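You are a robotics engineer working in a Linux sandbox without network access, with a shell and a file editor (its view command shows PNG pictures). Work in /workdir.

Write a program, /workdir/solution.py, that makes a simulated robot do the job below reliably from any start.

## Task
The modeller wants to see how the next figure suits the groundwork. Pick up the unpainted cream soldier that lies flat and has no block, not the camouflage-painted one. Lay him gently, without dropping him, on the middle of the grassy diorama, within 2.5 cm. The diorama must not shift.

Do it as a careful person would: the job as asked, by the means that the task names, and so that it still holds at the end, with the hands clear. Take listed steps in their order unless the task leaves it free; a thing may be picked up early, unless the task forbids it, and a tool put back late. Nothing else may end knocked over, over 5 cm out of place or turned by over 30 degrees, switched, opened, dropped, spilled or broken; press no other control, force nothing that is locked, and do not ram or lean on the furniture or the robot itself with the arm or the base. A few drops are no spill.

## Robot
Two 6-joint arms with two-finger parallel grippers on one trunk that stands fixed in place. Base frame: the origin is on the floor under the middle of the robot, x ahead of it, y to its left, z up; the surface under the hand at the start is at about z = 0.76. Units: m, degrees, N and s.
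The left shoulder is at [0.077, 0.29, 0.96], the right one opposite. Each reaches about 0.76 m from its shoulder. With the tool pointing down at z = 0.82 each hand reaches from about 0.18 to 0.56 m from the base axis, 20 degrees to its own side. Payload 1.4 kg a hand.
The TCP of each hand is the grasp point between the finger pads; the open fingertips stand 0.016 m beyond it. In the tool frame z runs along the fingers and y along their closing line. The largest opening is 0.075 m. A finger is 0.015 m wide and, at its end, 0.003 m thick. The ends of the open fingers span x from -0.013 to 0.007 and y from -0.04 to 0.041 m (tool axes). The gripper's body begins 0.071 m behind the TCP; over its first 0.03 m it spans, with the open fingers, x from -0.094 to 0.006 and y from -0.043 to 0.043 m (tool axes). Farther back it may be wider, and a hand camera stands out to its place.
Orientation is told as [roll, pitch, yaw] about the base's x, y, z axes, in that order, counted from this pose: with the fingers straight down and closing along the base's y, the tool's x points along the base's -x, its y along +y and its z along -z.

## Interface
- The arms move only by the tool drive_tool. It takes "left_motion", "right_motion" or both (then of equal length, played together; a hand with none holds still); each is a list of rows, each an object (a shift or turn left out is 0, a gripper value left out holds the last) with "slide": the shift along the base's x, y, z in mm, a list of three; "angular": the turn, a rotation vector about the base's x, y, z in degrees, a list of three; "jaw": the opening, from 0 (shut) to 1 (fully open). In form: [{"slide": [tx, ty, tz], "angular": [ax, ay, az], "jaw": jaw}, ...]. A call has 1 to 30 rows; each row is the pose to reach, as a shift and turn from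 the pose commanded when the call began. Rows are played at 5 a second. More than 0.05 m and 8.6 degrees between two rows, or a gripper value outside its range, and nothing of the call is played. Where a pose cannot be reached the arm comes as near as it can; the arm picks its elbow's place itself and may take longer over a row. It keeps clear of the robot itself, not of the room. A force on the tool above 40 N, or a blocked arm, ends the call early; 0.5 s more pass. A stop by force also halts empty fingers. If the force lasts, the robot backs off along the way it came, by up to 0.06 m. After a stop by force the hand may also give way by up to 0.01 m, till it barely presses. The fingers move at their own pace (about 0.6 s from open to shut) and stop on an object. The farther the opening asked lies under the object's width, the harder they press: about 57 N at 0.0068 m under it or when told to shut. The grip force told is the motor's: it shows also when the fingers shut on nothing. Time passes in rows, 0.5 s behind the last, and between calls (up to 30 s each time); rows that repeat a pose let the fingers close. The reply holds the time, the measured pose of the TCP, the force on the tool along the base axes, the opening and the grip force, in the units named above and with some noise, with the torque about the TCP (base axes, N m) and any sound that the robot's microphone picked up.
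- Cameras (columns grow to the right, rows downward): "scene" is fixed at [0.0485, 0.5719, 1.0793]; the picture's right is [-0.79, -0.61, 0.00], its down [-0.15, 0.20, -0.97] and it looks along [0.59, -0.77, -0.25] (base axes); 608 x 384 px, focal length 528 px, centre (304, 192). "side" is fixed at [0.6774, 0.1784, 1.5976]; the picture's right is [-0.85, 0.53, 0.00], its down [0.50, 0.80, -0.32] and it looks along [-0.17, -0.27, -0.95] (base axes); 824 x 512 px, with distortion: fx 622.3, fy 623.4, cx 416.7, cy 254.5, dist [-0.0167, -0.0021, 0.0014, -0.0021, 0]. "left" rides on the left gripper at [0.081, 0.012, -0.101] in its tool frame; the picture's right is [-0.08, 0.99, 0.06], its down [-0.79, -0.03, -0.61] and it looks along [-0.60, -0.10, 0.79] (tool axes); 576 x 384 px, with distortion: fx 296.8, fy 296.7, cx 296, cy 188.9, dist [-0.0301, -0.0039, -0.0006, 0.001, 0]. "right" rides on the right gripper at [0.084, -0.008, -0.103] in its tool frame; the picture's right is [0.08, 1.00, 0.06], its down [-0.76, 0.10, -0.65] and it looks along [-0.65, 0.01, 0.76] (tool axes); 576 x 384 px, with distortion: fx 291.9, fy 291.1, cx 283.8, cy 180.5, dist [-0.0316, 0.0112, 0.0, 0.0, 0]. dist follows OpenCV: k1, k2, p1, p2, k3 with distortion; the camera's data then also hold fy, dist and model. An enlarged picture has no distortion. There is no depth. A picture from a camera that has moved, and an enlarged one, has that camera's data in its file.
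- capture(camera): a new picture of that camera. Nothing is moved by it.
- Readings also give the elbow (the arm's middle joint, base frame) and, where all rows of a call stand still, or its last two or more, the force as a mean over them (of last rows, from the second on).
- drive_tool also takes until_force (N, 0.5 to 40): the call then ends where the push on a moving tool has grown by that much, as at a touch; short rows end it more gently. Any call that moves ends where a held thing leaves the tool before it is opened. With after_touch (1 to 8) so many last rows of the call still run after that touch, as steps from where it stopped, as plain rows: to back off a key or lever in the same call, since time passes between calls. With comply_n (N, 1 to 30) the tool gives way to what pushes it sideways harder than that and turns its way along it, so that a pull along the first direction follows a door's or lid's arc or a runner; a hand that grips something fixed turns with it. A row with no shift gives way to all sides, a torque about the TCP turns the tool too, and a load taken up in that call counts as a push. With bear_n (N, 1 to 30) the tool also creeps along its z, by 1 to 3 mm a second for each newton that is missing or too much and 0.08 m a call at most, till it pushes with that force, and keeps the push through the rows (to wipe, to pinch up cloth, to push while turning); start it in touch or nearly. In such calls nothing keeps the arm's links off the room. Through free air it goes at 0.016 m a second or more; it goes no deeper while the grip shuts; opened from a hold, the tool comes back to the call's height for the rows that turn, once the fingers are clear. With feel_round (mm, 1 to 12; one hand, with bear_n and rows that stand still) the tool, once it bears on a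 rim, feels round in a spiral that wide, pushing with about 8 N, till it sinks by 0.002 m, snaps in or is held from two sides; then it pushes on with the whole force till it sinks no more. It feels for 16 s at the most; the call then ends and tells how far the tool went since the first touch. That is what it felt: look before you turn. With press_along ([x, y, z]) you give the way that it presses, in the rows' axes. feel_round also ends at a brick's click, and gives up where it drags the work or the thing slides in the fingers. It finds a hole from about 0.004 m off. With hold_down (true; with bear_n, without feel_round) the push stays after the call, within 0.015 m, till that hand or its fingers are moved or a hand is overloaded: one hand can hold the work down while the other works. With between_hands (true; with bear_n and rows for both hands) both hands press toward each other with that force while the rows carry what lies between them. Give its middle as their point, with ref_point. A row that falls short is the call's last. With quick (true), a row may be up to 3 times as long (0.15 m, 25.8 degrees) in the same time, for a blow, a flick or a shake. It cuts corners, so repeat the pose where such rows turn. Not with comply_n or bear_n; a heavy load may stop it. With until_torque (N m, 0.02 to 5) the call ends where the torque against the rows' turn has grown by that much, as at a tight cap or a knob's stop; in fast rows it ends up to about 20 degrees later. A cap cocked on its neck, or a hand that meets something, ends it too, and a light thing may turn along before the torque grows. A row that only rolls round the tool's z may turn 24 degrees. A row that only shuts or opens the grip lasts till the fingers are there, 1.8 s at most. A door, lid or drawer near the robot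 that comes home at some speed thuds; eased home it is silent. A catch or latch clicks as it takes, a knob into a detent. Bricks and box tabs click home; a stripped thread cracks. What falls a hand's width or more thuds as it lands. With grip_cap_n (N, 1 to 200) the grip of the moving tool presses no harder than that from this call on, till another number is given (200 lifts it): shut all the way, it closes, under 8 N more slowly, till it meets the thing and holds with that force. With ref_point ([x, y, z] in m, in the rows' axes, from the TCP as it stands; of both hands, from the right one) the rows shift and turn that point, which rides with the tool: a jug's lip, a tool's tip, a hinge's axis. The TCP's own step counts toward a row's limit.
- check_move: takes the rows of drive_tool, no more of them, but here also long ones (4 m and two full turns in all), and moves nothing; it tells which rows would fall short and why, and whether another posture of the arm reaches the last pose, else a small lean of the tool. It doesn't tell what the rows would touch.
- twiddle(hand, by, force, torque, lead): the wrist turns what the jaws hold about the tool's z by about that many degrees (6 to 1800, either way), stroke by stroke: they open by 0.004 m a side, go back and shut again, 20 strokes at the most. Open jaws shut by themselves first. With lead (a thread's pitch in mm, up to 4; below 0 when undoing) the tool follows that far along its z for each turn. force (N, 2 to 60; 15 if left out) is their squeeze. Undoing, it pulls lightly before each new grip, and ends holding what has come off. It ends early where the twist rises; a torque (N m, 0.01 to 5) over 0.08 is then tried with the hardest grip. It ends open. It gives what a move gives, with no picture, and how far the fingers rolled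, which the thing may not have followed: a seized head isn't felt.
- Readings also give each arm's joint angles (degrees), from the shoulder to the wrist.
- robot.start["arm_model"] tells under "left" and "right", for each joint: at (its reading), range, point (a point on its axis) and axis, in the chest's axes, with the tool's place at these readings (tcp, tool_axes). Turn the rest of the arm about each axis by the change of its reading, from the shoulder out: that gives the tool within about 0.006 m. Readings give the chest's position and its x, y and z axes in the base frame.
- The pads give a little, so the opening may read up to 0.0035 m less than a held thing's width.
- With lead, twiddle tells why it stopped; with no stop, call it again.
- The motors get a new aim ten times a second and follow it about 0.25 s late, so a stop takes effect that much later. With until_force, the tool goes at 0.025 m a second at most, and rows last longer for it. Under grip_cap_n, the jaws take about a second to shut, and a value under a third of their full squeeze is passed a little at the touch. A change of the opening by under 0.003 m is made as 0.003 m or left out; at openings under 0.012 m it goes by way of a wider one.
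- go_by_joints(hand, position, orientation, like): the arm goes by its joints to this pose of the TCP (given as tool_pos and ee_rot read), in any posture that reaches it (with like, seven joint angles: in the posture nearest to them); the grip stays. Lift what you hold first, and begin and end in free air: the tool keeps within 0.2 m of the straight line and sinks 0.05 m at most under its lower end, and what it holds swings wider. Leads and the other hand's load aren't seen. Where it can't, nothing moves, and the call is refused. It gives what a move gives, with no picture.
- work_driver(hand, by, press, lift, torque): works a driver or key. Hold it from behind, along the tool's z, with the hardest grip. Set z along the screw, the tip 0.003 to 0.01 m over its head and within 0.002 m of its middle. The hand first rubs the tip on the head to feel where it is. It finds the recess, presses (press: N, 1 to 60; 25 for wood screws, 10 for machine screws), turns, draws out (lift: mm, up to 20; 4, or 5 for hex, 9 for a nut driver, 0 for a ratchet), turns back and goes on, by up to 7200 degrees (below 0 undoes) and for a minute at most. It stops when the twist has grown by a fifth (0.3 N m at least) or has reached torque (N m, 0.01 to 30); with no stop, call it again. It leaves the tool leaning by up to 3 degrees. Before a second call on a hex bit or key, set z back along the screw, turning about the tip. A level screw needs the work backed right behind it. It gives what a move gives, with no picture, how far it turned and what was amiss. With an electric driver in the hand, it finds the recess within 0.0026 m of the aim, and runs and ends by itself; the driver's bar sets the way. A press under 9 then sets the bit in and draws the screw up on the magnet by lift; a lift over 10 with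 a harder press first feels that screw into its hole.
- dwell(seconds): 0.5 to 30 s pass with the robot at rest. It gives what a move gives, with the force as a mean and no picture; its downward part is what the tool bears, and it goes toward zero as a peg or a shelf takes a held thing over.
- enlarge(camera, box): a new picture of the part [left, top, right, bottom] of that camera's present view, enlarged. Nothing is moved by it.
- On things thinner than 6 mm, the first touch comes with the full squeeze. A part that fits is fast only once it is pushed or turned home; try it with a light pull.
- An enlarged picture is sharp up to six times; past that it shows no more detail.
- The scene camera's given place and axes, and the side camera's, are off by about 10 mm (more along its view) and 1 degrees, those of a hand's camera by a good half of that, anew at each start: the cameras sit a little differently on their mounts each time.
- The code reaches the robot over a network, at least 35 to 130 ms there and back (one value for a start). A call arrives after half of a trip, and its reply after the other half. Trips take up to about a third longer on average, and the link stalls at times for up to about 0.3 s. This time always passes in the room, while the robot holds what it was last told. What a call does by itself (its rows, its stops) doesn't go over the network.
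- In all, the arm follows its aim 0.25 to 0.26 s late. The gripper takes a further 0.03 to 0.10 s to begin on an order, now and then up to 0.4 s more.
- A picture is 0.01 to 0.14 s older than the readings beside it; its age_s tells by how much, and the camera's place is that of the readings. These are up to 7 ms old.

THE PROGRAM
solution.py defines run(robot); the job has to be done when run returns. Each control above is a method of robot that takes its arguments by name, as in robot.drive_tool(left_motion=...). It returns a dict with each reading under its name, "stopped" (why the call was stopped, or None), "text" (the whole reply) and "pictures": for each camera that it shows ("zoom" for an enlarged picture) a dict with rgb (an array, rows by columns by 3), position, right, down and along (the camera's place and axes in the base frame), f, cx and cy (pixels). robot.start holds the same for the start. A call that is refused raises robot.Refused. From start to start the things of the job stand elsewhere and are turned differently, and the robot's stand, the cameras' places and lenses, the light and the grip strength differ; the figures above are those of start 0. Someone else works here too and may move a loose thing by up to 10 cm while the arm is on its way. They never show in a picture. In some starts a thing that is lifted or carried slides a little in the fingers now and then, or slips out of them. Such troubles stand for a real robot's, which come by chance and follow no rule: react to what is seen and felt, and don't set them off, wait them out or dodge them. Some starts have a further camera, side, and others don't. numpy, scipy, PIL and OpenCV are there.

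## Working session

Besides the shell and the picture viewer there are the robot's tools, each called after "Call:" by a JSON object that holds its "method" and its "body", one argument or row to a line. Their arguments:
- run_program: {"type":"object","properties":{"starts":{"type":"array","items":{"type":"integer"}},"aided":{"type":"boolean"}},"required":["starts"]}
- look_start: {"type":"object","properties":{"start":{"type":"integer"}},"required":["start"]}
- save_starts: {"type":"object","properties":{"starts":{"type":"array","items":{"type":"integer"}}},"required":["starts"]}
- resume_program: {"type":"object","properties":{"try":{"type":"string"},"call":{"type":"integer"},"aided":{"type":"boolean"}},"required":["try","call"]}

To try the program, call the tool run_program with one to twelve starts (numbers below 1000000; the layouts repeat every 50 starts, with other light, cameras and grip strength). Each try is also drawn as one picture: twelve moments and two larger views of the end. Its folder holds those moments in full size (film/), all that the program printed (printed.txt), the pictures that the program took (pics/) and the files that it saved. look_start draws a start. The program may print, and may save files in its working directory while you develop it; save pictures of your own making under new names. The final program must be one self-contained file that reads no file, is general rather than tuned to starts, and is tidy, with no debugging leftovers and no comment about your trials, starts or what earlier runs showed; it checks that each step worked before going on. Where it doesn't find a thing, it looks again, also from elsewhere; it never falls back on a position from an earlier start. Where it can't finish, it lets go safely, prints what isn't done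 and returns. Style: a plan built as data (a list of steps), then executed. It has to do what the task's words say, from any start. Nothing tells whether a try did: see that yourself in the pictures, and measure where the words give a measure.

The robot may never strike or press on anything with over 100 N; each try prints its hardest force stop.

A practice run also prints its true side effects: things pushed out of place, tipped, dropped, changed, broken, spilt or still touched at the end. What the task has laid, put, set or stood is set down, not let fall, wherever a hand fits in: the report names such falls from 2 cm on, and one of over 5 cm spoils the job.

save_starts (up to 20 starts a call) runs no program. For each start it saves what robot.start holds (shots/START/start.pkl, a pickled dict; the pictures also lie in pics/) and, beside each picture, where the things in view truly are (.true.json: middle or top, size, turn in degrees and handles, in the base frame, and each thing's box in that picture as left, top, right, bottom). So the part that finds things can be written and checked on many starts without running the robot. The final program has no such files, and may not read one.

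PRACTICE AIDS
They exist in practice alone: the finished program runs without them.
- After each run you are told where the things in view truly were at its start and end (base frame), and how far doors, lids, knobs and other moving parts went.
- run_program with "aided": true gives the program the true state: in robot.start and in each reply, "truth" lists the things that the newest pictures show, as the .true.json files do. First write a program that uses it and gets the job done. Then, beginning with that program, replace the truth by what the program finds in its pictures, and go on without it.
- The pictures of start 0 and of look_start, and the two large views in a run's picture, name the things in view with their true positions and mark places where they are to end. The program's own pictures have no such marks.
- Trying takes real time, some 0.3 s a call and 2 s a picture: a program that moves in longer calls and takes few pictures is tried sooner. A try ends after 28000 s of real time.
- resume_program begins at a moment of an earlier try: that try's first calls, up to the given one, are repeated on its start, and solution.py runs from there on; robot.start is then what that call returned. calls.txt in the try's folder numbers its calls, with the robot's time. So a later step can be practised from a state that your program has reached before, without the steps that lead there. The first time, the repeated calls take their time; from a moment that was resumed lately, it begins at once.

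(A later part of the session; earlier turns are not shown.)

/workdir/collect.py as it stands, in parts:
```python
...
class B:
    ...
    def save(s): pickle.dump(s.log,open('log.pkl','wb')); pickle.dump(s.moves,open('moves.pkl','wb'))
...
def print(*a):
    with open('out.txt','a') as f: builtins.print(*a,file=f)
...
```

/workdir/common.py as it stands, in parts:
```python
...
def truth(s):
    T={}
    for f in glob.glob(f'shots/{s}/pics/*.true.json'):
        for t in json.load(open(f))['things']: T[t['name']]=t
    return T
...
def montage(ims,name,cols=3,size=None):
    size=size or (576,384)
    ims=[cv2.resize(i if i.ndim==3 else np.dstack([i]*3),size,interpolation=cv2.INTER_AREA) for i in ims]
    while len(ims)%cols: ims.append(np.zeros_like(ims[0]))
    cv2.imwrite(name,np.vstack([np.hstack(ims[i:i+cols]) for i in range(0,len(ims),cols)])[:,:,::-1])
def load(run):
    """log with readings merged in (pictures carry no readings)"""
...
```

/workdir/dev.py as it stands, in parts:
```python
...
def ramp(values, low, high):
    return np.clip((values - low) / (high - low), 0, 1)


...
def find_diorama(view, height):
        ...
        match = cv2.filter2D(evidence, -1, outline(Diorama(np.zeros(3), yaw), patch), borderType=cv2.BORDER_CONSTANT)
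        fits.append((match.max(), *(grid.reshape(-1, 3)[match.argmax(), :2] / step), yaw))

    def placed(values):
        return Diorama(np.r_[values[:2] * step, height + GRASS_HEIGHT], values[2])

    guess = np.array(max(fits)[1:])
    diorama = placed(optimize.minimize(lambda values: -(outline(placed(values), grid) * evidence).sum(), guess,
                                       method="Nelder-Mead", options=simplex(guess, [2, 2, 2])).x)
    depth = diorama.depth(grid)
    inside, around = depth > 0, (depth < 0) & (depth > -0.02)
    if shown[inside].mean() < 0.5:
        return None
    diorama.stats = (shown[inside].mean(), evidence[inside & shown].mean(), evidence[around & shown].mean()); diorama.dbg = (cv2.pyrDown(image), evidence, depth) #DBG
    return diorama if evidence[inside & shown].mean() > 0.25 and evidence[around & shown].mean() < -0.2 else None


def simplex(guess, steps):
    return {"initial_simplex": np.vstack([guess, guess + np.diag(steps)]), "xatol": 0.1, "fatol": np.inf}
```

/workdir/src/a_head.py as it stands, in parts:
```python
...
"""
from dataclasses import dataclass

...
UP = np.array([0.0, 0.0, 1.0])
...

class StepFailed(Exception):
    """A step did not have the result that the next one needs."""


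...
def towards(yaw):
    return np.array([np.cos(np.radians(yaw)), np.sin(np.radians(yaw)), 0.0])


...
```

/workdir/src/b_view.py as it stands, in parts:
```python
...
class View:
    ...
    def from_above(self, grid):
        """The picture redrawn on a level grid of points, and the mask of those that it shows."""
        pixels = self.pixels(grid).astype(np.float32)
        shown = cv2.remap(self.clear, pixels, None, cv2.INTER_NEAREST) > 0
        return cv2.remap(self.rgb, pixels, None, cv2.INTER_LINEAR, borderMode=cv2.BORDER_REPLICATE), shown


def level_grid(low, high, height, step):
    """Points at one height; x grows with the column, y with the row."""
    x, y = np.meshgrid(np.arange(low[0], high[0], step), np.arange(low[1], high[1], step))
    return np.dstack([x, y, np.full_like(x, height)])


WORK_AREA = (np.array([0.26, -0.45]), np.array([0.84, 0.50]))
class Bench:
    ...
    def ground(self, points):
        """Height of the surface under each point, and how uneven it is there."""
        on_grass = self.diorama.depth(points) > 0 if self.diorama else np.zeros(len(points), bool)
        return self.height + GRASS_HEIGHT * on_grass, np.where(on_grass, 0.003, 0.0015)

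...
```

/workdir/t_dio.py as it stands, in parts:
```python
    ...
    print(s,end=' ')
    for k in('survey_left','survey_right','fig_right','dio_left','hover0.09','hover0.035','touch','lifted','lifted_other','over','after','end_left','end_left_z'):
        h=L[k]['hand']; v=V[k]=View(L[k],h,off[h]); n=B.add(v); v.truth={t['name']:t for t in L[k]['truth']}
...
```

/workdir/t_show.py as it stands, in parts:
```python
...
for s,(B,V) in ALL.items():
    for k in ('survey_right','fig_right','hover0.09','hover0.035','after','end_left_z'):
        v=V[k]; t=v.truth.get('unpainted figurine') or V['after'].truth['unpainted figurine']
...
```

View /workdir/v/a.png

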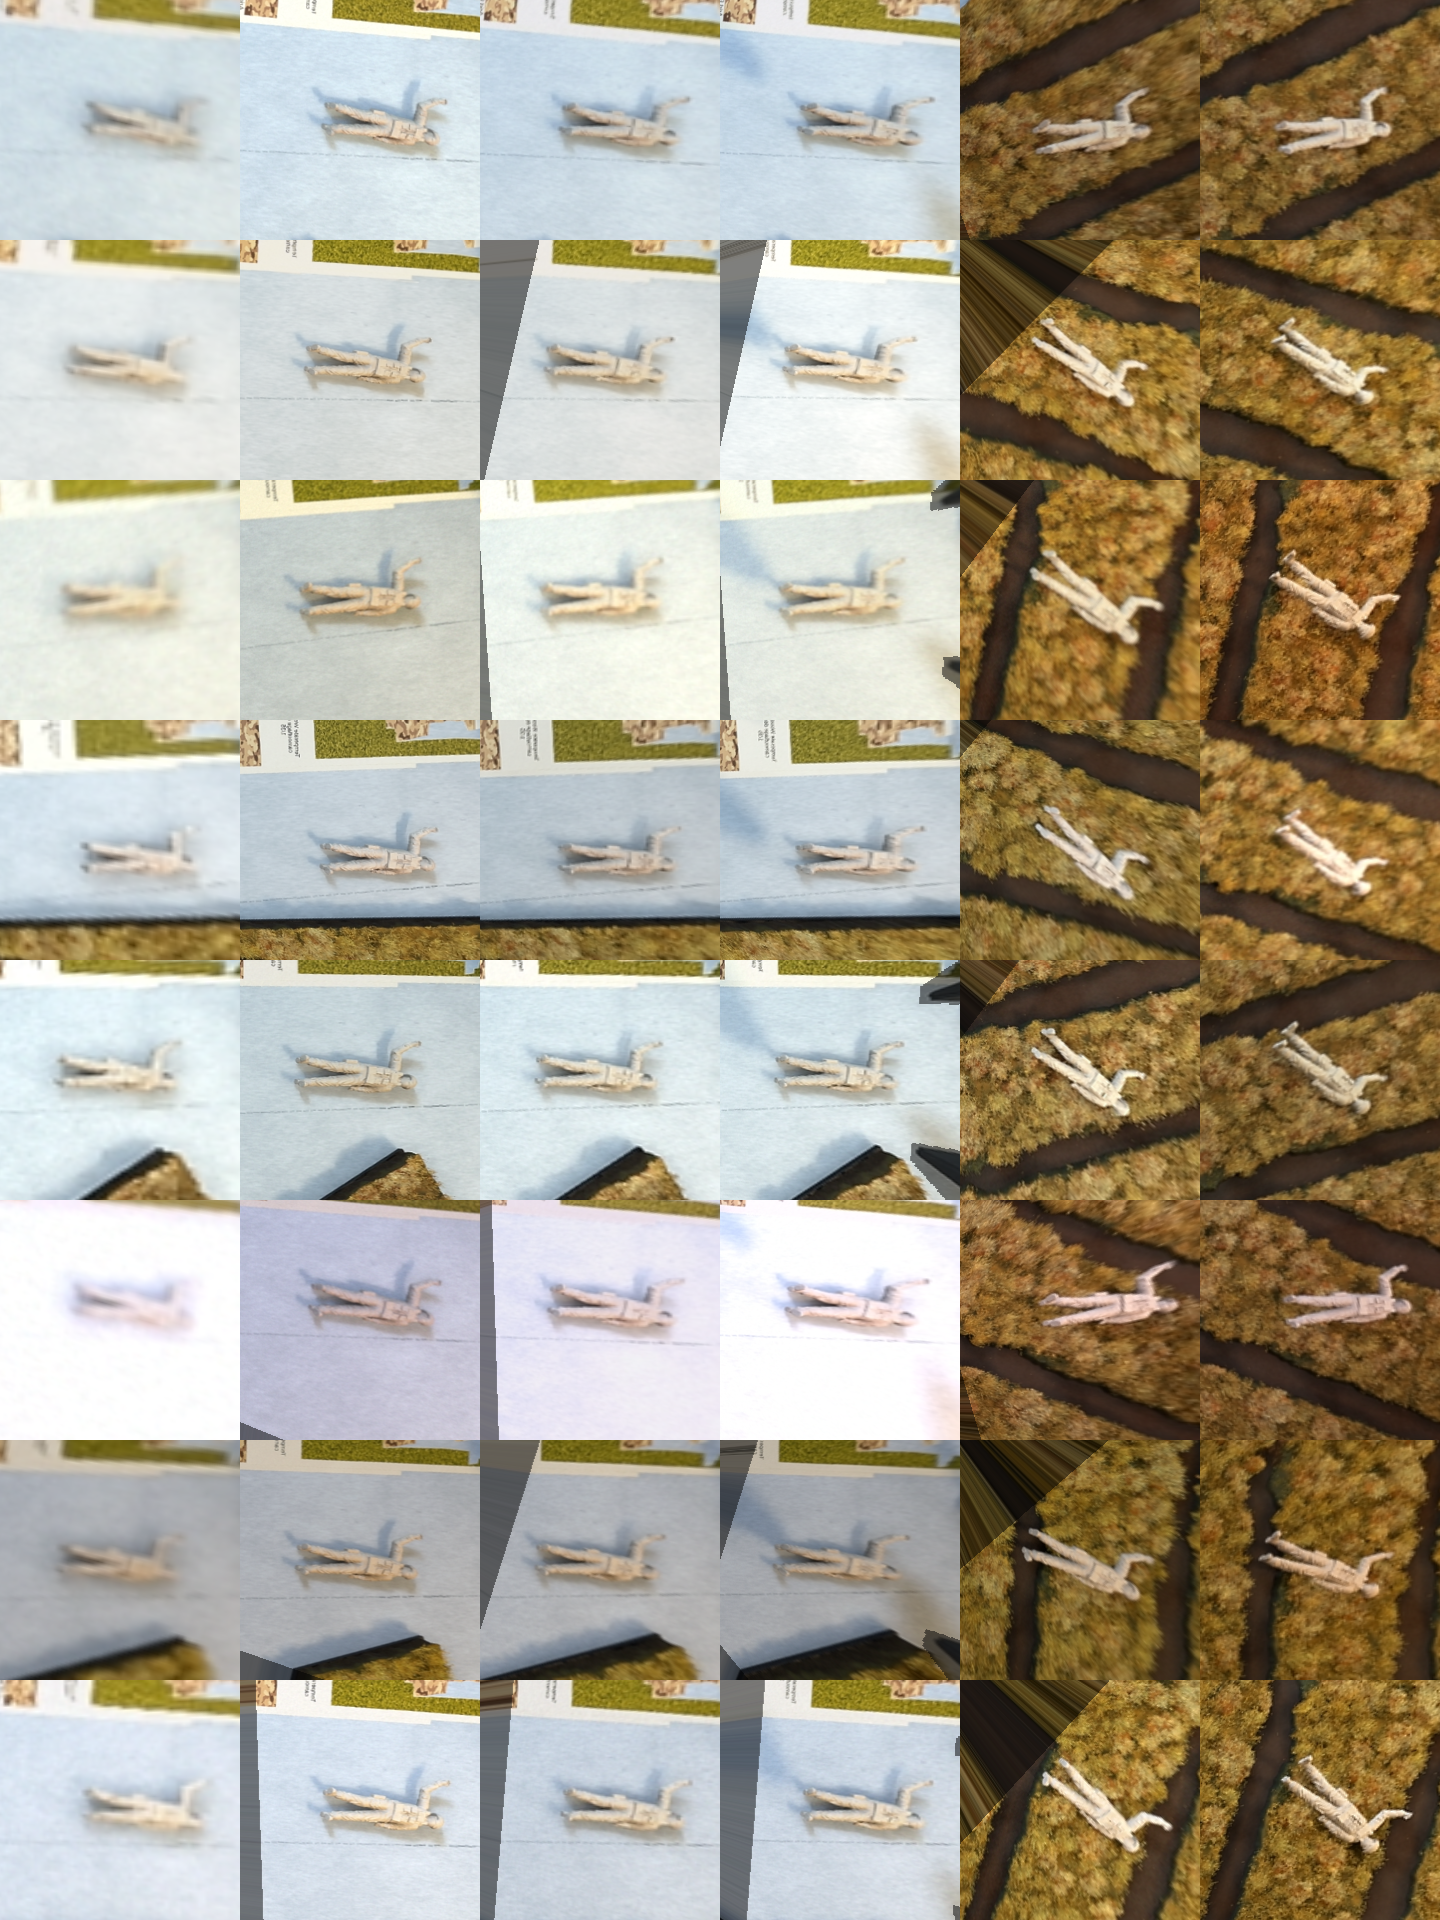

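View /workdir/start0/pics/000_side.png

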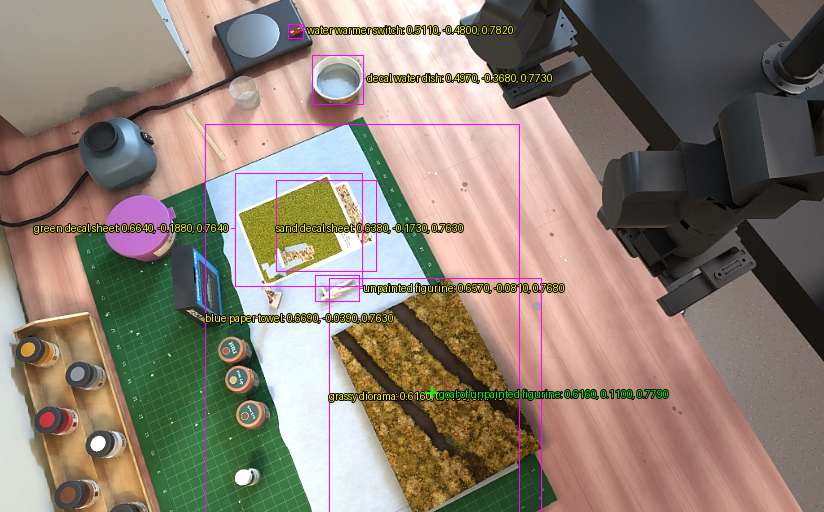

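```bash
cd /workdir && cat > t_shape.py <<'E'
from common import *; from dev import *
ALL=pickle.load(open('all.pkl','rb'))
ims=[];ms=[]
for s,(B,V) in ALL.items():
    for k in ('after','end_left_z'):
        v=V[k]; t=V['after'].truth['unpainted figurine']; L=max(V['survey_right'].truth['unpainted figurine']['size'])
        c=np.array(t['centre']); h=B.height+.013+.005; c[2]=h; yaw=t['yaw']+90
        p=level_grid([-.04,-.03],[.04,.03],0,.0002)*L/.057
        for it in range(2):
            g=c+p[...,:1]*towards(yaw)+p[...,1:2]*towards(yaw+90)
            im,sh=v.from_above(g); b=im[...,2].astype(float); m=b>(np.percentile(b,97)+np.median(b))/2-8
            c=g[m].mean(0)
        ims.append(im); ms.append(m); print(s,k,round(L,4),round(yaw))
M=np.mean(ms,0); np.save('v/mean.npy',M)
montage(ims,'v/b.png',4,(400,300))
big=cv2.resize(np.uint8(M*255),None,fx=3,fy=3); big=np.dstack([big]*3)
for i in range(0,1200,75): cv2.line(big,(i,0),(i,900),(0,0,255) if i==600 else (0,120,0),1)
for i in range(0,900,75): cv2.line(big,(0,i),(1200,i),(0,0,255) if i==450 else (0,120,0),1)
cv2.imwrite('v/a.png',big)
E
python t_shape.py
```

```text
102 after 0.055 -7
102 end_left_z 0.055 -7
104 after 0.056 37
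104 end_left_z 0.056 37
108 after 0.057 38
108 end_left_z 0.057 38
114 after 0.054 39
114 end_left_z 0.054 39
128 after 0.057 38
128 end_left_z 0.057 38
137 after 0.059 -3
137 end_left_z 0.059 -3
119 after 0.057 24
119 end_left_z 0.057 24
145 after 0.058 41
145 end_left_z 0.058 41
```

View /workdir/v/a.png

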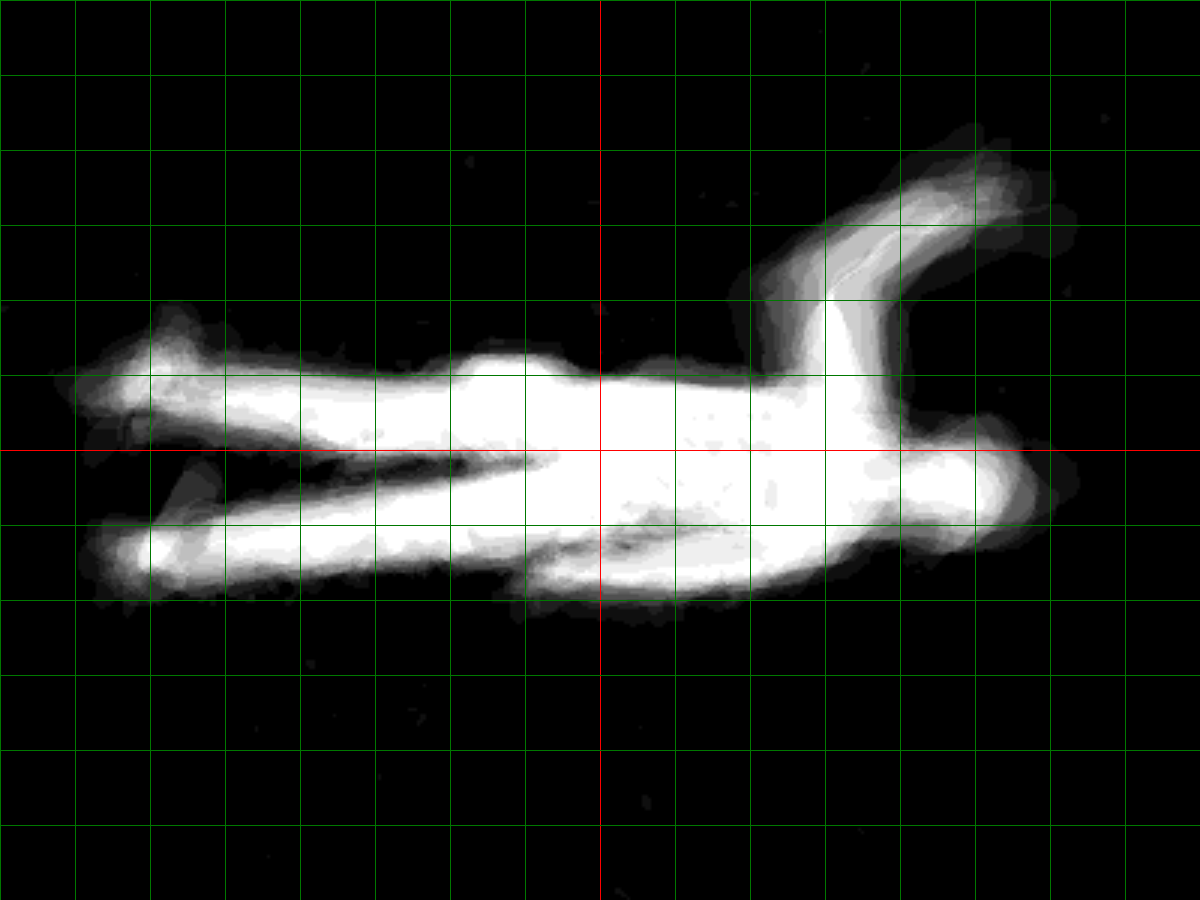

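```bash
cd /workdir && cat > src/d_soldier.py <<'E'
# The soldier on his back as strokes (start, end, radius) in mm: along him towards the head, and across.
STROKES = [((-28, -5.7), (0, -3.6), 2.4), ((-28, 5.5), (0, 2.2), 2.5),          # legs
           ((2, -1), (16, -0.5), 5.2), ((22, 0.6), (26, 0.8), 3.2),             # trunk and head
           ((-2, 6.8), (14, 5.3), 2.0),                                         # hanging arm
           ((18, -4.5), (17.5, -13), 2.7), ((17.5, -13), (28, -19), 2.0)]       # raised arm


@dataclass
class Soldier:
    hips: np.ndarray        # on the surface under him
    yaw: float              # from feet to head
    face: int               # 1 on his back, -1 on his front
    size: float = 1.0
    likeness: float = 0.0

    @property
    def middle(self):
        return self.hips - 0.003 * self.face * towards(self.yaw + 90)

    def outline(self, points):
        """His shape on these points, and the weights of him and his near surroundings."""
        places = (points - self.hips) @ np.array([towards(self.yaw), self.face * towards(self.yaw + 90)]).T
        places *= 1000 / self.size
        outside = np.inf
        for start, end, radius in STROKES:
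            stroke = np.subtract(end, start)
            along = np.clip((places - start) @ stroke / (stroke @ stroke), 0, 1)
            outside = np.minimum(outside, np.linalg.norm(places - start - along[..., None] * stroke, axis=-1) - radius)
        return ramp(-outside, -1, 1), ramp(-outside, -11, -7)


def soldier_cues(image):
    """Cream is warmer than the pale towel, and paler than all else. The unit is the faintest contrast that counts."""
    red, _, blue = cv2.split(np.log(image.astype(np.float32) + 20))
    return (red - blue) / 0.012, blue / 0.08


def correlation(shape, weights, cue):
    spread = np.cov(shape, cue, aweights=weights + 1e-9)
    return spread[0, 1] / np.sqrt(spread[0, 0] * (spread[1, 1] + 1) + 1e-9)


def soldier_guesses(view, bench, low, high, count):
    """The spots of that area that look most like the soldier."""
    step = 0.0015
    grid = level_grid(low, high, bench.height, step / 2)
    grid[..., 2] = bench.ground(grid)[0] + BODY_HEIGHT
    image, shown = view.from_above(grid)
    grid, shown, cues = grid[::2, ::2], shown[::2, ::2].astype(np.float32), soldier_cues(cv2.pyrDown(image))
    layers = np.dstack([(cue - cue.mean()) * shown for cue in cues])
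    patch = level_grid([-0.045, -0.045], [0.0451, 0.0451], 0, step)
    poses = [(yaw, face) for yaw in range(-180, 180, 15) for face in (1, -1)]

    def summed(values, kernel):
        return np.atleast_3d(cv2.filter2D(values, -1, kernel / kernel.sum(), borderType=cv2.BORDER_CONSTANT))

    fits = []
    for pose in poses:
        shape, weights = Soldier(np.zeros(3), *pose).outline(patch)
        seen, seen_inside = summed(shown, weights) + 1e-3, summed(shown, shape) + 1e-3
        mean = summed(layers, weights) / seen
        spread = np.abs(summed(layers ** 2, weights) / seen - mean ** 2)
        fits.append(((seen_inside > 0.8) * (summed(layers, shape) / seen_inside - mean) / np.sqrt(spread + 1)).max(axis=2))
    best, pose = np.max(fits, axis=0), np.argmax(fits, axis=0)
    peaks = sorted(zip(*np.nonzero((best > 0.5) & (best == ndimage.maximum_filter(best, 25)))), key=lambda at: -best[at])
    return [Soldier(grid[at] - BODY_HEIGHT * UP, *poses[pose[at]], likeness=best[at]) for at in peaks[:count]]


def fit_soldier(view, guess):
    """The outline that fits best near the guess; its likeness is zero unless it is filled with cream."""
    grid = level_grid(guess.hips - 0.05, guess.hips + 0.05, guess.hips[2] + BODY_HEIGHT, 0.0004)
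    image, shown = view.from_above(grid)
    image, shown = cv2.pyrDown(image), shown[::2, ::2]
    points, cues = grid[::2, ::2][shown], [cue[shown] for cue in soldier_cues(image)]
    if guess.outline(points)[0].sum() < 500:
        return replace(guess, likeness=0.0)

    def placed(values):
        soldier = Soldier(guess.hips + np.r_[values[:2], 0] * 0.002, guess.yaw + 4 * values[2], guess.face,
                          1 + 0.15 * np.tanh(values[3] / 4))
        shape, weights = soldier.outline(points)
        soldier.all=[correlation(shape, weights, cue) for cue in cues] #DBG
        soldier.likeness = max(correlation(shape, weights, cue) for cue in cues)
        return soldier

    soldier = placed(optimize.minimize(lambda values: -placed(values).likeness, np.zeros(4), method="Nelder-Mead",
                                       options=simplex(np.zeros(4), np.ones(4))).x)
    shape, weights = soldier.outline(points)
    inside, around = image[shown][shape > 0.9], image[shown][(shape == 0) & (weights > 0)]
    soldier.dbg=(np.median(inside,0),np.median(around,0),np.percentile(inside[:,0],[20,80]),image,soldier.outline(grid[::2,::2])[0]) #DBG
    return soldier


E
sed -i 's/^from dataclasses import dataclass/from dataclasses import dataclass, replace/; s/^DIORAMA_SIZE = .*/&\nBODY_HEIGHT = 0.005                      # the lying soldier'"'"'s outline over the surface/' src/a_head.py
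sed -i 's/else np.zeros(len(points), bool)/else np.zeros(points.shape[:-1], bool)/' src/b_view.py
cat src/*.py > dev.py
cat > t_sol.py <<'E'
from common import *; from dev import *; import time,sys
np.set_printoptions(suppress=True,linewidth=200,precision=1)
ALL=pickle.load(open('all.pkl','rb'))
ims=[]
for s,(B,V) in ALL.items():
    for k in sys.argv[1:]:
        v=V[k]; t=v.truth.get('unpainted figurine') or V['after' if 'end' in k else 'fig_right'].truth['unpainted figurine']; c=np.array(t['centre'])
        t0=time.time()
        lo,hi=(WORK_AREA if k in('survey_right','survey_left','end_left') else (c-.15,c+.15))
        G=soldier_guesses(v,B,lo,hi,4); t1=time.time()
        print(s,k,'%.1fs'%(t1-t0),end='')
        for g in G:
            f=fit_soldier(v,g); ok=np.linalg.norm((f.hips-c)[:2])<.025
            if not hasattr(f,'dbg'): print(' | hidden',end=''); continue
            print(' |','**' if ok else '','%.2f %.2f %.2f'%(g.likeness,*f.all),end='')
            if ok: print(' yaw %.0f f%d s%.2f'%(f.yaw-t['yaw']-90,f.face,f.size),end='')
            im=f.dbg[3].copy(); im=cv2.resize(im,(240,240)); m=cv2.resize(f.dbg[4],(240,240))>.5; im[m&~ndimage.binary_erosion(m)]=255,0,0
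            cv2.putText(im,'%.2f'%f.likeness,(2,20),0,.7,(255,0,255),2); ims.append(im)
        print(' %.1fs'%(time.time()-t1))
montage(ims,'v/a.png',8,(200,200))
E
python t_sol.py survey_right fig_right
```

```text
102 survey_right 5.8s | ** 1.16 0.80 -0.42 yaw 3 f1 s0.95 |  0.90 0.65 0.10 |  0.88 0.61 -0.28 |  0.85 -0.40 0.38 3.9s
102 fig_right 0.9s | ** 1.21 0.82 -0.57 yaw 1 f1 s1.01 |  0.87 0.58 -0.32 |  0.75 0.51 -0.50 |  0.73 0.53 -0.29 3.3s
104 survey_right 5.7s | ** 1.13 0.80 -0.50 yaw 2 f1 s0.98 |  0.89 0.60 -0.37 |  0.87 0.72 -0.63 |  0.84 -0.50 0.55 3.1s
104 fig_right 0.9s | ** 1.16 0.83 -0.60 yaw 1 f1 s1.04 |  0.86 0.57 -0.33 |  0.77 0.51 -0.50 |  0.77 0.54 -0.48 1.9s
108 survey_right 5.8s | ** 1.19 0.79 -0.52 yaw 1 f1 s1.02 |  0.92 0.77 -0.35 |  0.91 0.60 -0.40 |  0.84 -0.19 0.57 2.3s
108 fig_right 0.9s | ** 1.22 0.81 -0.53 yaw -2 f1 s1.05 |  0.84 0.58 -0.40 |  0.76 0.50 -0.50 |  0.72 0.61 -0.54 3.3s
114 survey_right 5.6s | ** 1.16 0.81 -0.25 yaw 3 f1 s0.91 |  0.92 0.65 0.12 |  0.89 0.61 -0.24 |  0.86 0.57 -0.31 3.6s
114 fig_right 0.8s | ** 1.18 0.82 -0.44 yaw 2 f1 s0.97 |  0.83 0.56 -0.25 |  0.80 0.66 -0.27 |  0.80 -0.18 0.55 1.1s
128 survey_right 5.5s | ** 1.17 0.83 -0.41 yaw 0 f1 s1.00 |  0.87 0.58 -0.35 |  0.85 0.61 -0.42 |  0.84 -0.32 0.38 1.8s
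128 fig_right 0.8s | ** 1.14 0.83 -0.55 yaw -1 f1 s1.04 |  0.84 0.56 -0.34 |  0.76 0.56 -0.51 |  0.76 0.51 -0.49 1.9s
137 survey_right 5.6s |  0.88 -0.16 0.69 |  0.88 0.70 0.44 | ** 0.87 0.68 -0.27 yaw 3 f1 s0.86 |  0.87 -0.51 0.55 2.1s
137 fig_right 0.8s | ** 1.20 0.84 -0.55 yaw 1 f1 s1.06 |  0.84 0.59 -0.29 |  0.79 0.57 -0.49 |  0.74 0.52 -0.50 2.0s
119 survey_right 5.3s | ** 1.10 0.82 -0.43 yaw 0 f1 s0.97 |  0.92 -0.12 0.69 |  0.91 0.61 -0.36 |  0.87 0.61 -0.55 3.5s
119 fig_right 0.9s | ** 1.12 0.84 -0.58 yaw -0 f1 s1.03 |  0.79 0.57 -0.50 |  0.77 0.51 -0.50 |  0.70 0.63 -0.34 4.8s
145 survey_right 5.5s | ** 1.15 0.83 -0.39 yaw 3 f1 s1.02 |  0.87 0.59 -0.07 |  0.87 0.58 -0.31 |  0.85 -0.51 0.58 1.5s
145 fig_right 0.8s | ** 1.15 0.82 -0.52 yaw 2 f1 s1.07 |  0.85 0.57 -0.29 |  0.76 0.51 -0.50 |  0.69 0.47 -0.46 2.1s
```

View /workdir/v/a.png

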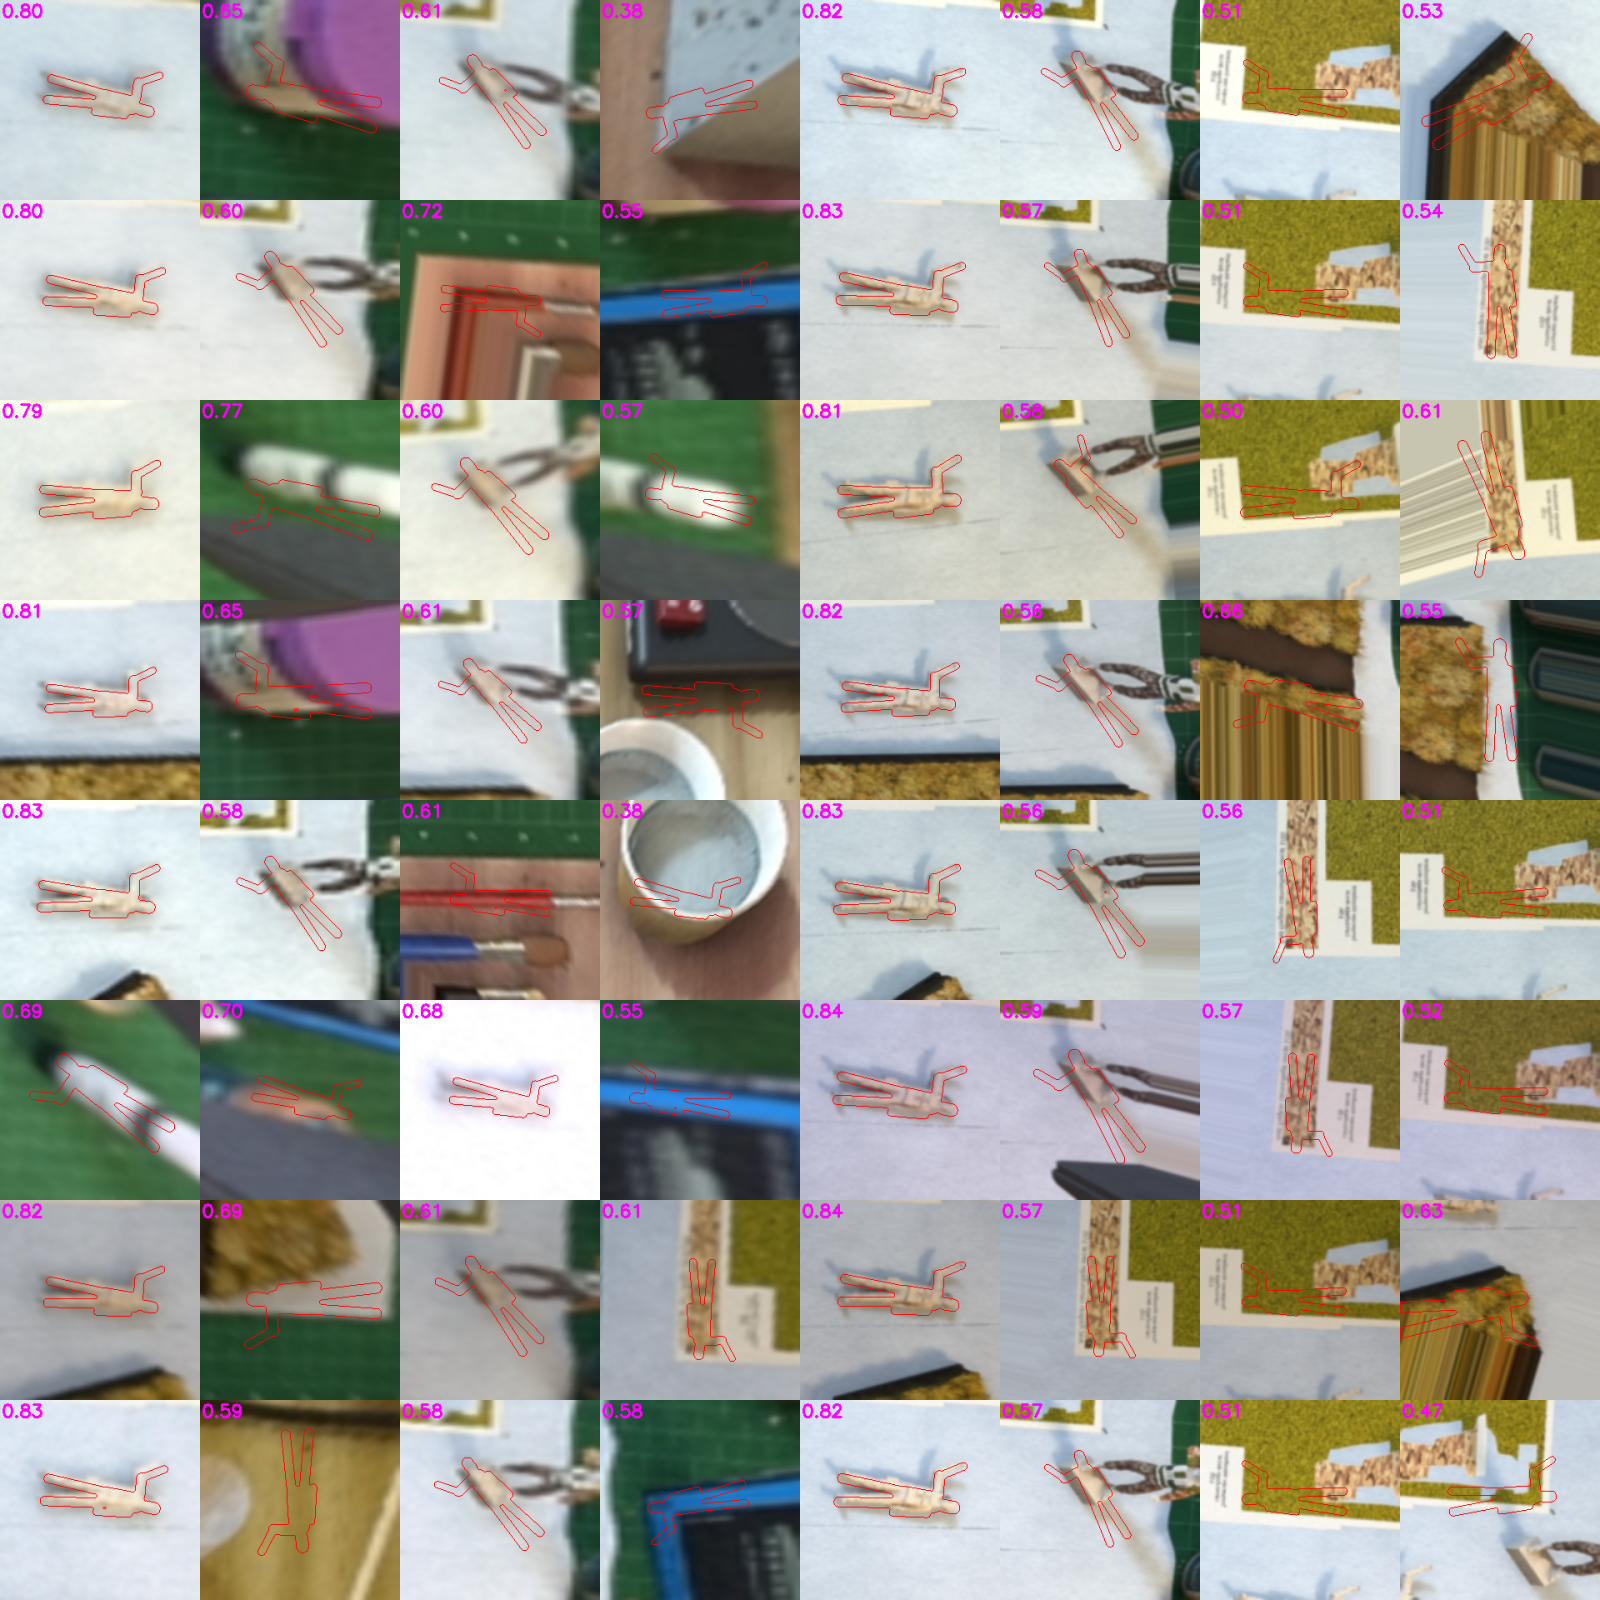

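```bash
cd /workdir && cat > src/d_soldier.py <<'E'
@dataclass
class Soldier:
    hips: np.ndarray        # on the surface under him
    yaw: float              # from feet to head
    face: int               # 1 on his back, -1 on his front
    size: float = 1.0
    likeness: float = 0.0

    @property
    def axes(self):
        return self.size * np.array([towards(self.yaw), self.face * towards(self.yaw + 90), UP])

    @property
    def middle(self):
        return self.hips - 0.003 * self.axes[1]


def soldier_shape(places):
    """His outline on places given in his own axes, and the weights of him and his near surroundings."""
    outside = np.inf
    for start, end, radius in STROKES:
        stroke, away = np.subtract(end, start), 1000 * places[..., :2] - start
        along = np.clip(away @ stroke / (stroke @ stroke), 0, 1)
        outside = np.minimum(outside, np.linalg.norm(away - along[..., None] * stroke, axis=-1) - radius)
    return ramp(-outside, -1, 1), ramp(-outside, -11, -7)


def soldier_cues(image, view):
    """Three layers: warmth (sets him off from the towel), paleness (from all else), and 1 where it may be cream."""
    red, green, blue = cv2.split(np.log(image.astype(np.float32) + 20))
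    white = np.log(np.percentile(view.rgb.min(axis=2), 99) + 20)
    cream = (blue > white - 0.8) & (np.abs(red - blue - 0.25) < 0.4) & (np.abs(green - (red + blue) / 2) < 0.17)
    return np.dstack([(red - blue) / 0.012, (blue - white) / 0.08, cream]).astype(np.float32)


def soldier_guesses(view, bench, low, high, count):
    """The spots of that area that look most like the soldier."""
    step = 0.0018
    grid = level_grid(low, high, bench.height, step / 2)
    grid[..., 2] = bench.ground(grid)[0] + BODY_HEIGHT
    image, shown = view.from_above(grid)
    grid, shown = grid[::2, ::2], shown[::2, ::2, None].astype(np.float32)
    cues = soldier_cues(cv2.pyrDown(image), view) * shown
    patch = level_grid([-0.045, -0.045], [0.0451, 0.0451], 0, step)
    poses = [(yaw, face) for yaw in range(-180, 180, 15) for face in (1, -1)]

    def averages(kernel, *layers):
        seen, *sums = (np.atleast_3d(cv2.filter2D(layer, -1, kernel / kernel.sum(), borderType=cv2.BORDER_CONSTANT))
                       for layer in (shown, *layers))
        return [values / np.maximum(seen, 0.01) * (seen > 0.6) for values in sums]

    fits = []
    for pose in poses:
        shape, weights = soldier_shape(patch @ Soldier(np.zeros(3), *pose).axes.T)
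        (inside,), (mean, square) = averages(shape, cues), averages(weights, cues[..., :2], cues[..., :2] ** 2)
        contrast = (inside[..., :2] - mean) / np.sqrt(np.abs(square - mean ** 2) + 1) * (square > 0)
        fits.append(contrast.max(axis=2) * ramp(inside[..., 2], 0.4, 0.6))
    best, pose = np.max(fits, axis=0), np.argmax(fits, axis=0)
    peaks = zip(*np.nonzero((best > 0.5) & (best == ndimage.maximum_filter(best, 25))))
    return [Soldier(grid[at] - BODY_HEIGHT * UP, *poses[pose[at]], likeness=best[at])
            for at in sorted(peaks, key=lambda at: -best[at])[:count]]


def fit_soldier(view, guess):
    """The outline that fits best near the guess; its likeness is zero unless it shows and is filled with cream."""
    step = 0.0008
    grid = level_grid(guess.hips - 0.06, guess.hips + 0.06, guess.hips[2] + BODY_HEIGHT, step / 2)
    image, shown = view.from_above(grid)
    layers = np.dstack([soldier_cues(cv2.pyrDown(image), view), shown[::2, ::2]])
    places = level_grid([-0.042, -0.032], [0.042, 0.021], 0, step)
    shape, weights = (values.ravel() for values in soldier_shape(places))

    def placed(values):
        soldier = Soldier(guess.hips + np.r_[values[:2], 0] * 0.002, guess.yaw + 4 * values[2], guess.face,
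                          1 + 0.15 * np.tanh(values[3] / 4))
        pixels = ((places @ soldier.axes + soldier.hips - grid[0, 0])[..., :2] / step).astype(np.float32)
        *cues, cream, seen = cv2.remap(layers, pixels, None, cv2.INTER_LINEAR).reshape(-1, 4).T
        spread = np.cov([shape, *cues], aweights=weights * (seen > 0.99) + 1e-9)
        soldier.likeness = np.max(spread[0, 1:] / np.sqrt(spread[0, 0] * (spread.diagonal()[1:] + 1)))
        soldier.dbg = cv2.remap(cv2.pyrDown(image), pixels, None, cv2.INTER_LINEAR), shape.reshape(places.shape[:2]), np.average(cream * seen, weights=shape), soldier.likeness #DBG
        return soldier, np.average(cream * seen, weights=shape)

    soldier, filled = placed(optimize.minimize(lambda values: -placed(values)[0].likeness, np.zeros(4),
                                               method="Nelder-Mead", options=simplex(np.zeros(4), np.ones(4))).x)
    return soldier if filled > 0.65 else replace(soldier, likeness=0.0)


E
python - <<'E'
p='/workdir/src/a_head.py'; s=open(p).read()
s=s.replace('''

class StepFailed''','''
# The soldier on his back as strokes (start, end, radius) in mm: along him towards the head, and across.
STROKES = [((-28, -5.7), (0, -3.6), 2.4), ((-28, 5.5), (0, 2.2), 2.5),          # legs
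           ((2, -1), (16, -0.5), 5.2), ((22, 0.6), (26, 0.8), 3.2),             # trunk and head
           ((-2, 6.8), (14, 5.3), 2.0),                                         # hanging arm
           ((18, -4.5), (17.5, -13), 2.7), ((17.5, -13), (28, -19), 2.0)]       # raised arm


class StepFailed''',1); open(p,'w').write(s)
E
cat src/*.py | sed 's/return soldier if filled > 0.65 else replace(soldier, likeness=0.0)/soldier.likeness*=filled>.65; return soldier/' > dev.py
cat > t_sol.py <<'E'
from common import *; from dev import *; import time,sys
np.set_printoptions(suppress=True,linewidth=200,precision=1)
ALL=pickle.load(open('all.pkl','rb'))
ims=[]
for s,(B,V) in ALL.items():
    for k in sys.argv[1:]:
        v=V[k]; t=v.truth.get('unpainted figurine') or V['after' if 'end' in k else 'fig_right'].truth['unpainted figurine']; c=np.array(t['centre'])
        t0=time.time()
        lo,hi=(WORK_AREA if k in('survey_right','survey_left','end_left') else (c-.15,c+.15))
        G=soldier_guesses(v,B,lo,hi,3); t1=time.time()
        print(s,k,'%.1fs'%(t1-t0),end='')
        for g in G:
            f=fit_soldier(v,g); ok=np.linalg.norm((f.hips-c)[:2])<.025
            print(' |','**' if ok else '','%.2f %.2f c%.2f'%(g.likeness,f.dbg[3],f.dbg[2]),end='')
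            if ok: print(' yaw %.0f f%d s%.2f'%(f.yaw-t['yaw']-90,f.face,f.size),end='')
            if not ok and f.likeness<.6: continue
            im=cv2.resize(f.dbg[0],(240,150)); m=cv2.resize(f.dbg[1],(240,150))>.5; im[m&~ndimage.binary_erosion(m)]=255,0,0
            cv2.putText(im,'%.2f'%f.likeness,(2,20),0,.7,(255,0,255),2); ims.append(im)
        print(' %.1fs'%(time.time()-t1))
montage(ims,'v/a.png',7,(200,125))
E
python t_sol.py survey_right survey_left hover0.09 hover0.035 after end_left
```

```text
102 survey_right 4.7s | ** 1.15 0.80 c1.00 yaw 3 f1 s0.95 |  0.89 0.61 c1.00 |  0.85 0.35 c0.37 0.1s
102 survey_left 4.7s | ** 1.09 0.77 c1.00 yaw -1 f1 s0.95 |  0.97 0.46 c0.48 |  0.86 0.61 c0.76 0.2s
102 hover0.09 0.8s | ** 1.16 0.82 c0.98 yaw -1 f1 s1.03 |  0.87 0.59 c0.89 |  0.85 0.29 c0.99 0.2s
102 hover0.035 0.8s | ** 1.15 0.83 c0.98 yaw -1 f1 s1.06 |  0.87 0.57 c0.34 |  0.82 0.56 c0.83 0.2s
102 after 0.8s | ** 1.05 0.86 c0.92 yaw 0 f1 s0.96 |  0.93 0.41 c0.63 |  0.71 0.47 c0.69 0.2s
102 end_left 5.2s | ** 1.10 0.86 c0.93 yaw 1 f1 s0.96 |  0.89 0.61 c0.74 |  0.89 0.46 c0.31 0.2s
104 survey_right 4.9s | ** 1.13 0.80 c1.00 yaw 2 f1 s0.98 |  0.89 0.60 c0.97 |  0.87 0.42 c1.00 0.2s
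104 survey_left 4.8s | ** 1.11 0.78 c1.00 yaw -0 f1 s0.95 |  1.03 0.59 c0.82 |  0.88 0.60 c0.56 0.2s
104 hover0.09 0.8s | ** 1.14 0.85 c0.98 yaw 0 f1 s1.02 |  0.87 0.58 c0.92 |  0.84 0.52 c0.94 0.1s
104 hover0.035 0.8s | ** 1.12 0.85 c0.98 yaw 0 f1 s1.04 |  0.97 0.67 c0.62 |  0.82 0.57 c0.85 0.2s
104 after 0.8s | ** 0.99 0.83 c0.89 yaw -1 f1 s0.97 |  0.82 0.53 c0.88 |  0.78 0.54 c0.85 0.2s
104 end_left 4.6s | ** 1.03 0.79 c0.88 yaw -0 f1 s0.96 |  1.03 0.59 c0.83 |  0.91 0.61 c0.59 0.2s
108 survey_right 4.8s | ** 1.20 0.79 c1.00 yaw 0 f1 s1.01 |  0.91 0.60 c1.00 |  0.84 0.60 c0.88 0.1s
108 survey_left 4.7s | ** 1.16 0.77 c0.97 yaw -1 f1 s0.98 |  0.81 0.60 c0.97 |  0.79 0.55 c0.98 0.2s
108 hover0.09 0.7s | ** 1.23 0.82 c0.99 yaw -0 f1 s1.05 |  0.90 0.59 c0.96 |  0.77 0.50 c0.94 0.1s
108 hover0.035 0.7s | ** 1.22 0.82 c0.99 yaw -1 f1 s1.06 |  0.87 0.59 c0.92 |  0.83 0.51 c0.01 0.2s
108 after 0.8s | ** 1.00 0.71 c0.79 yaw 3 f-1 s1.04 |  0.78 0.64 c0.50 |  0.72 0.55 c0.51 0.2s
108 end_left 4.8s | ** 1.15 0.84 c0.87 yaw -4 f1 s1.03 |  0.84 0.55 c0.72 |  0.80 0.59 c0.99 0.2s
114 survey_right 4.4s | ** 1.17 0.81 c1.00 yaw 3 f1 s0.91 |  0.91 0.61 c1.00 |  0.84 0.53 c0.55 0.1s
114 survey_left 4.5s | ** 1.15 0.76 c1.00 yaw 0 f1 s0.93 |  1.00 0.60 c0.92 |  0.89 0.62 c0.52 0.2s
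114 hover0.09 0.7s | ** 1.27 0.86 c0.99 yaw 1 f1 s0.97 |  0.95 0.61 c0.73 |  0.92 0.54 c0.64 0.1s
114 hover0.035 0.8s | ** 1.28 0.86 c0.99 yaw 1 f1 s1.00 |  0.92 0.60 c0.53 |  0.73 0.56 c0.50 0.1s
114 after 0.7s | ** 1.08 0.81 c0.94 yaw 1 f1 s0.94 |  0.97 0.44 c0.71 |  0.91 0.63 c0.74 0.1s
114 end_left 4.6s | ** 1.08 0.78 c0.91 yaw -0 f1 s0.99 |  0.98 0.59 c0.91 |  0.89 0.67 c0.50 0.2s
128 survey_right 4.6s | ** 1.17 0.83 c1.00 yaw -0 f1 s1.00 |  0.88 0.59 c0.94 |  0.87 0.65 c0.41 0.1s
128 survey_left 4.7s | ** 1.17 0.78 c0.99 yaw -2 f1 s1.01 |  0.89 0.62 c0.80 |  0.87 0.64 c0.42 0.2s
128 hover0.09 0.8s | ** 1.18 0.85 c0.98 yaw -0 f1 s1.02 |  0.88 0.59 c0.90 |  0.84 0.58 c0.32 0.1s
128 hover0.035 0.7s | ** 1.17 0.85 c0.98 yaw -0 f1 s1.03 |  1.03 0.67 c0.62 |  0.85 0.58 c0.86 0.1s
128 after 0.8s | ** 0.98 0.81 c0.88 yaw -1 f1 s0.98 |  0.82 0.66 c0.58 |  0.77 0.46 c0.68 0.1s
128 end_left 4.6s | ** 1.07 0.79 c0.90 yaw 2 f1 s0.96 |  0.89 0.62 c0.79 |  0.86 0.61 c0.61 0.2s
137 survey_right 4.7s |  0.97 0.63 c0.96 |  0.94 0.69 c0.56 | ** 0.89 0.68 c1.00 yaw 3 f1 s0.85 0.1s
137 survey_left 4.5s | ** 1.09 0.75 c1.00 yaw 1 f1 s0.95 |  1.00 0.61 c0.79 |  0.94 0.43 c1.00 0.2s
137 hover0.09 0.7s | ** 1.14 0.82 c0.99 yaw -0 f1 s1.06 |  0.89 0.60 c1.00 |  0.85 0.36 c0.98 0.2s
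137 hover0.035 0.7s | ** 1.06 0.72 c0.98 yaw 2 f-1 s1.01 |  0.83 0.63 c0.86 |  0.78 0.53 c0.95 0.1s
137 after 0.8s | ** 1.15 0.86 c0.89 yaw -1 f1 s1.04 |  0.89 0.53 c0.99 |  0.86 0.53 c0.93 0.1s
137 end_left 4.8s | ** 1.24 0.86 c0.90 yaw 0 f1 s1.05 |  0.96 0.60 c0.77 |  0.95 0.45 c0.95 0.1s
119 survey_right 4.7s | ** 1.11 0.82 c1.00 yaw 0 f1 s0.97 |  0.99 0.67 c0.54 |  0.91 0.62 c1.00 0.1s
119 survey_left 4.7s | ** 1.16 0.79 c0.98 yaw -3 f1 s0.98 |  0.88 0.64 c0.56 |  0.86 0.64 c0.57 0.2s
119 hover0.09 0.8s | ** 1.12 0.87 c0.99 yaw -0 f1 s1.02 |  0.89 0.60 c0.93 |  0.74 0.36 c0.98 0.2s
119 hover0.035 0.8s | ** 1.03 0.81 c0.99 yaw -0 f1 s1.01 |  0.83 0.57 c0.88 |  0.66 0.50 c0.75 0.2s
119 after 0.8s | ** 1.10 0.85 c0.90 yaw 1 f1 s1.02 |  0.81 0.55 c0.60 |  0.77 0.58 c0.67 0.1s
119 end_left 4.6s | ** 1.04 0.85 c0.86 yaw -3 f1 s1.05 |  0.87 0.64 c0.56 |  0.86 0.64 c0.57 0.1s
145 survey_right 4.5s | ** 1.16 0.83 c1.00 yaw 3 f1 s1.02 |  0.88 0.58 c0.99 |  0.82 0.60 c0.99 0.2s
145 survey_left 4.7s | ** 1.08 0.78 c0.99 yaw 1 f1 s1.02 |  0.94 0.64 c0.61 |  0.87 0.60 c0.60 0.2s
145 hover0.09 0.7s | ** 1.16 0.85 c0.99 yaw 2 f1 s1.04 |  0.91 0.60 c0.96 |  0.77 0.56 c0.25 0.1s
145 hover0.035 0.7s | ** 1.14 0.85 c0.98 yaw 2 f1 s1.04 |  1.00 0.70 c0.58 |  0.93 0.63 c0.56 0.1s
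145 after 0.7s | ** 1.29 0.85 c0.88 yaw 3 f1 s1.01 |  0.70 0.48 c0.91 |  0.54 0.37 c0.85 0.1s
145 end_left 4.5s | ** 1.13 0.81 c0.81 yaw 0 f1 s1.05 |  0.95 0.66 c0.59 |  0.88 0.60 c0.61 0.2s
```

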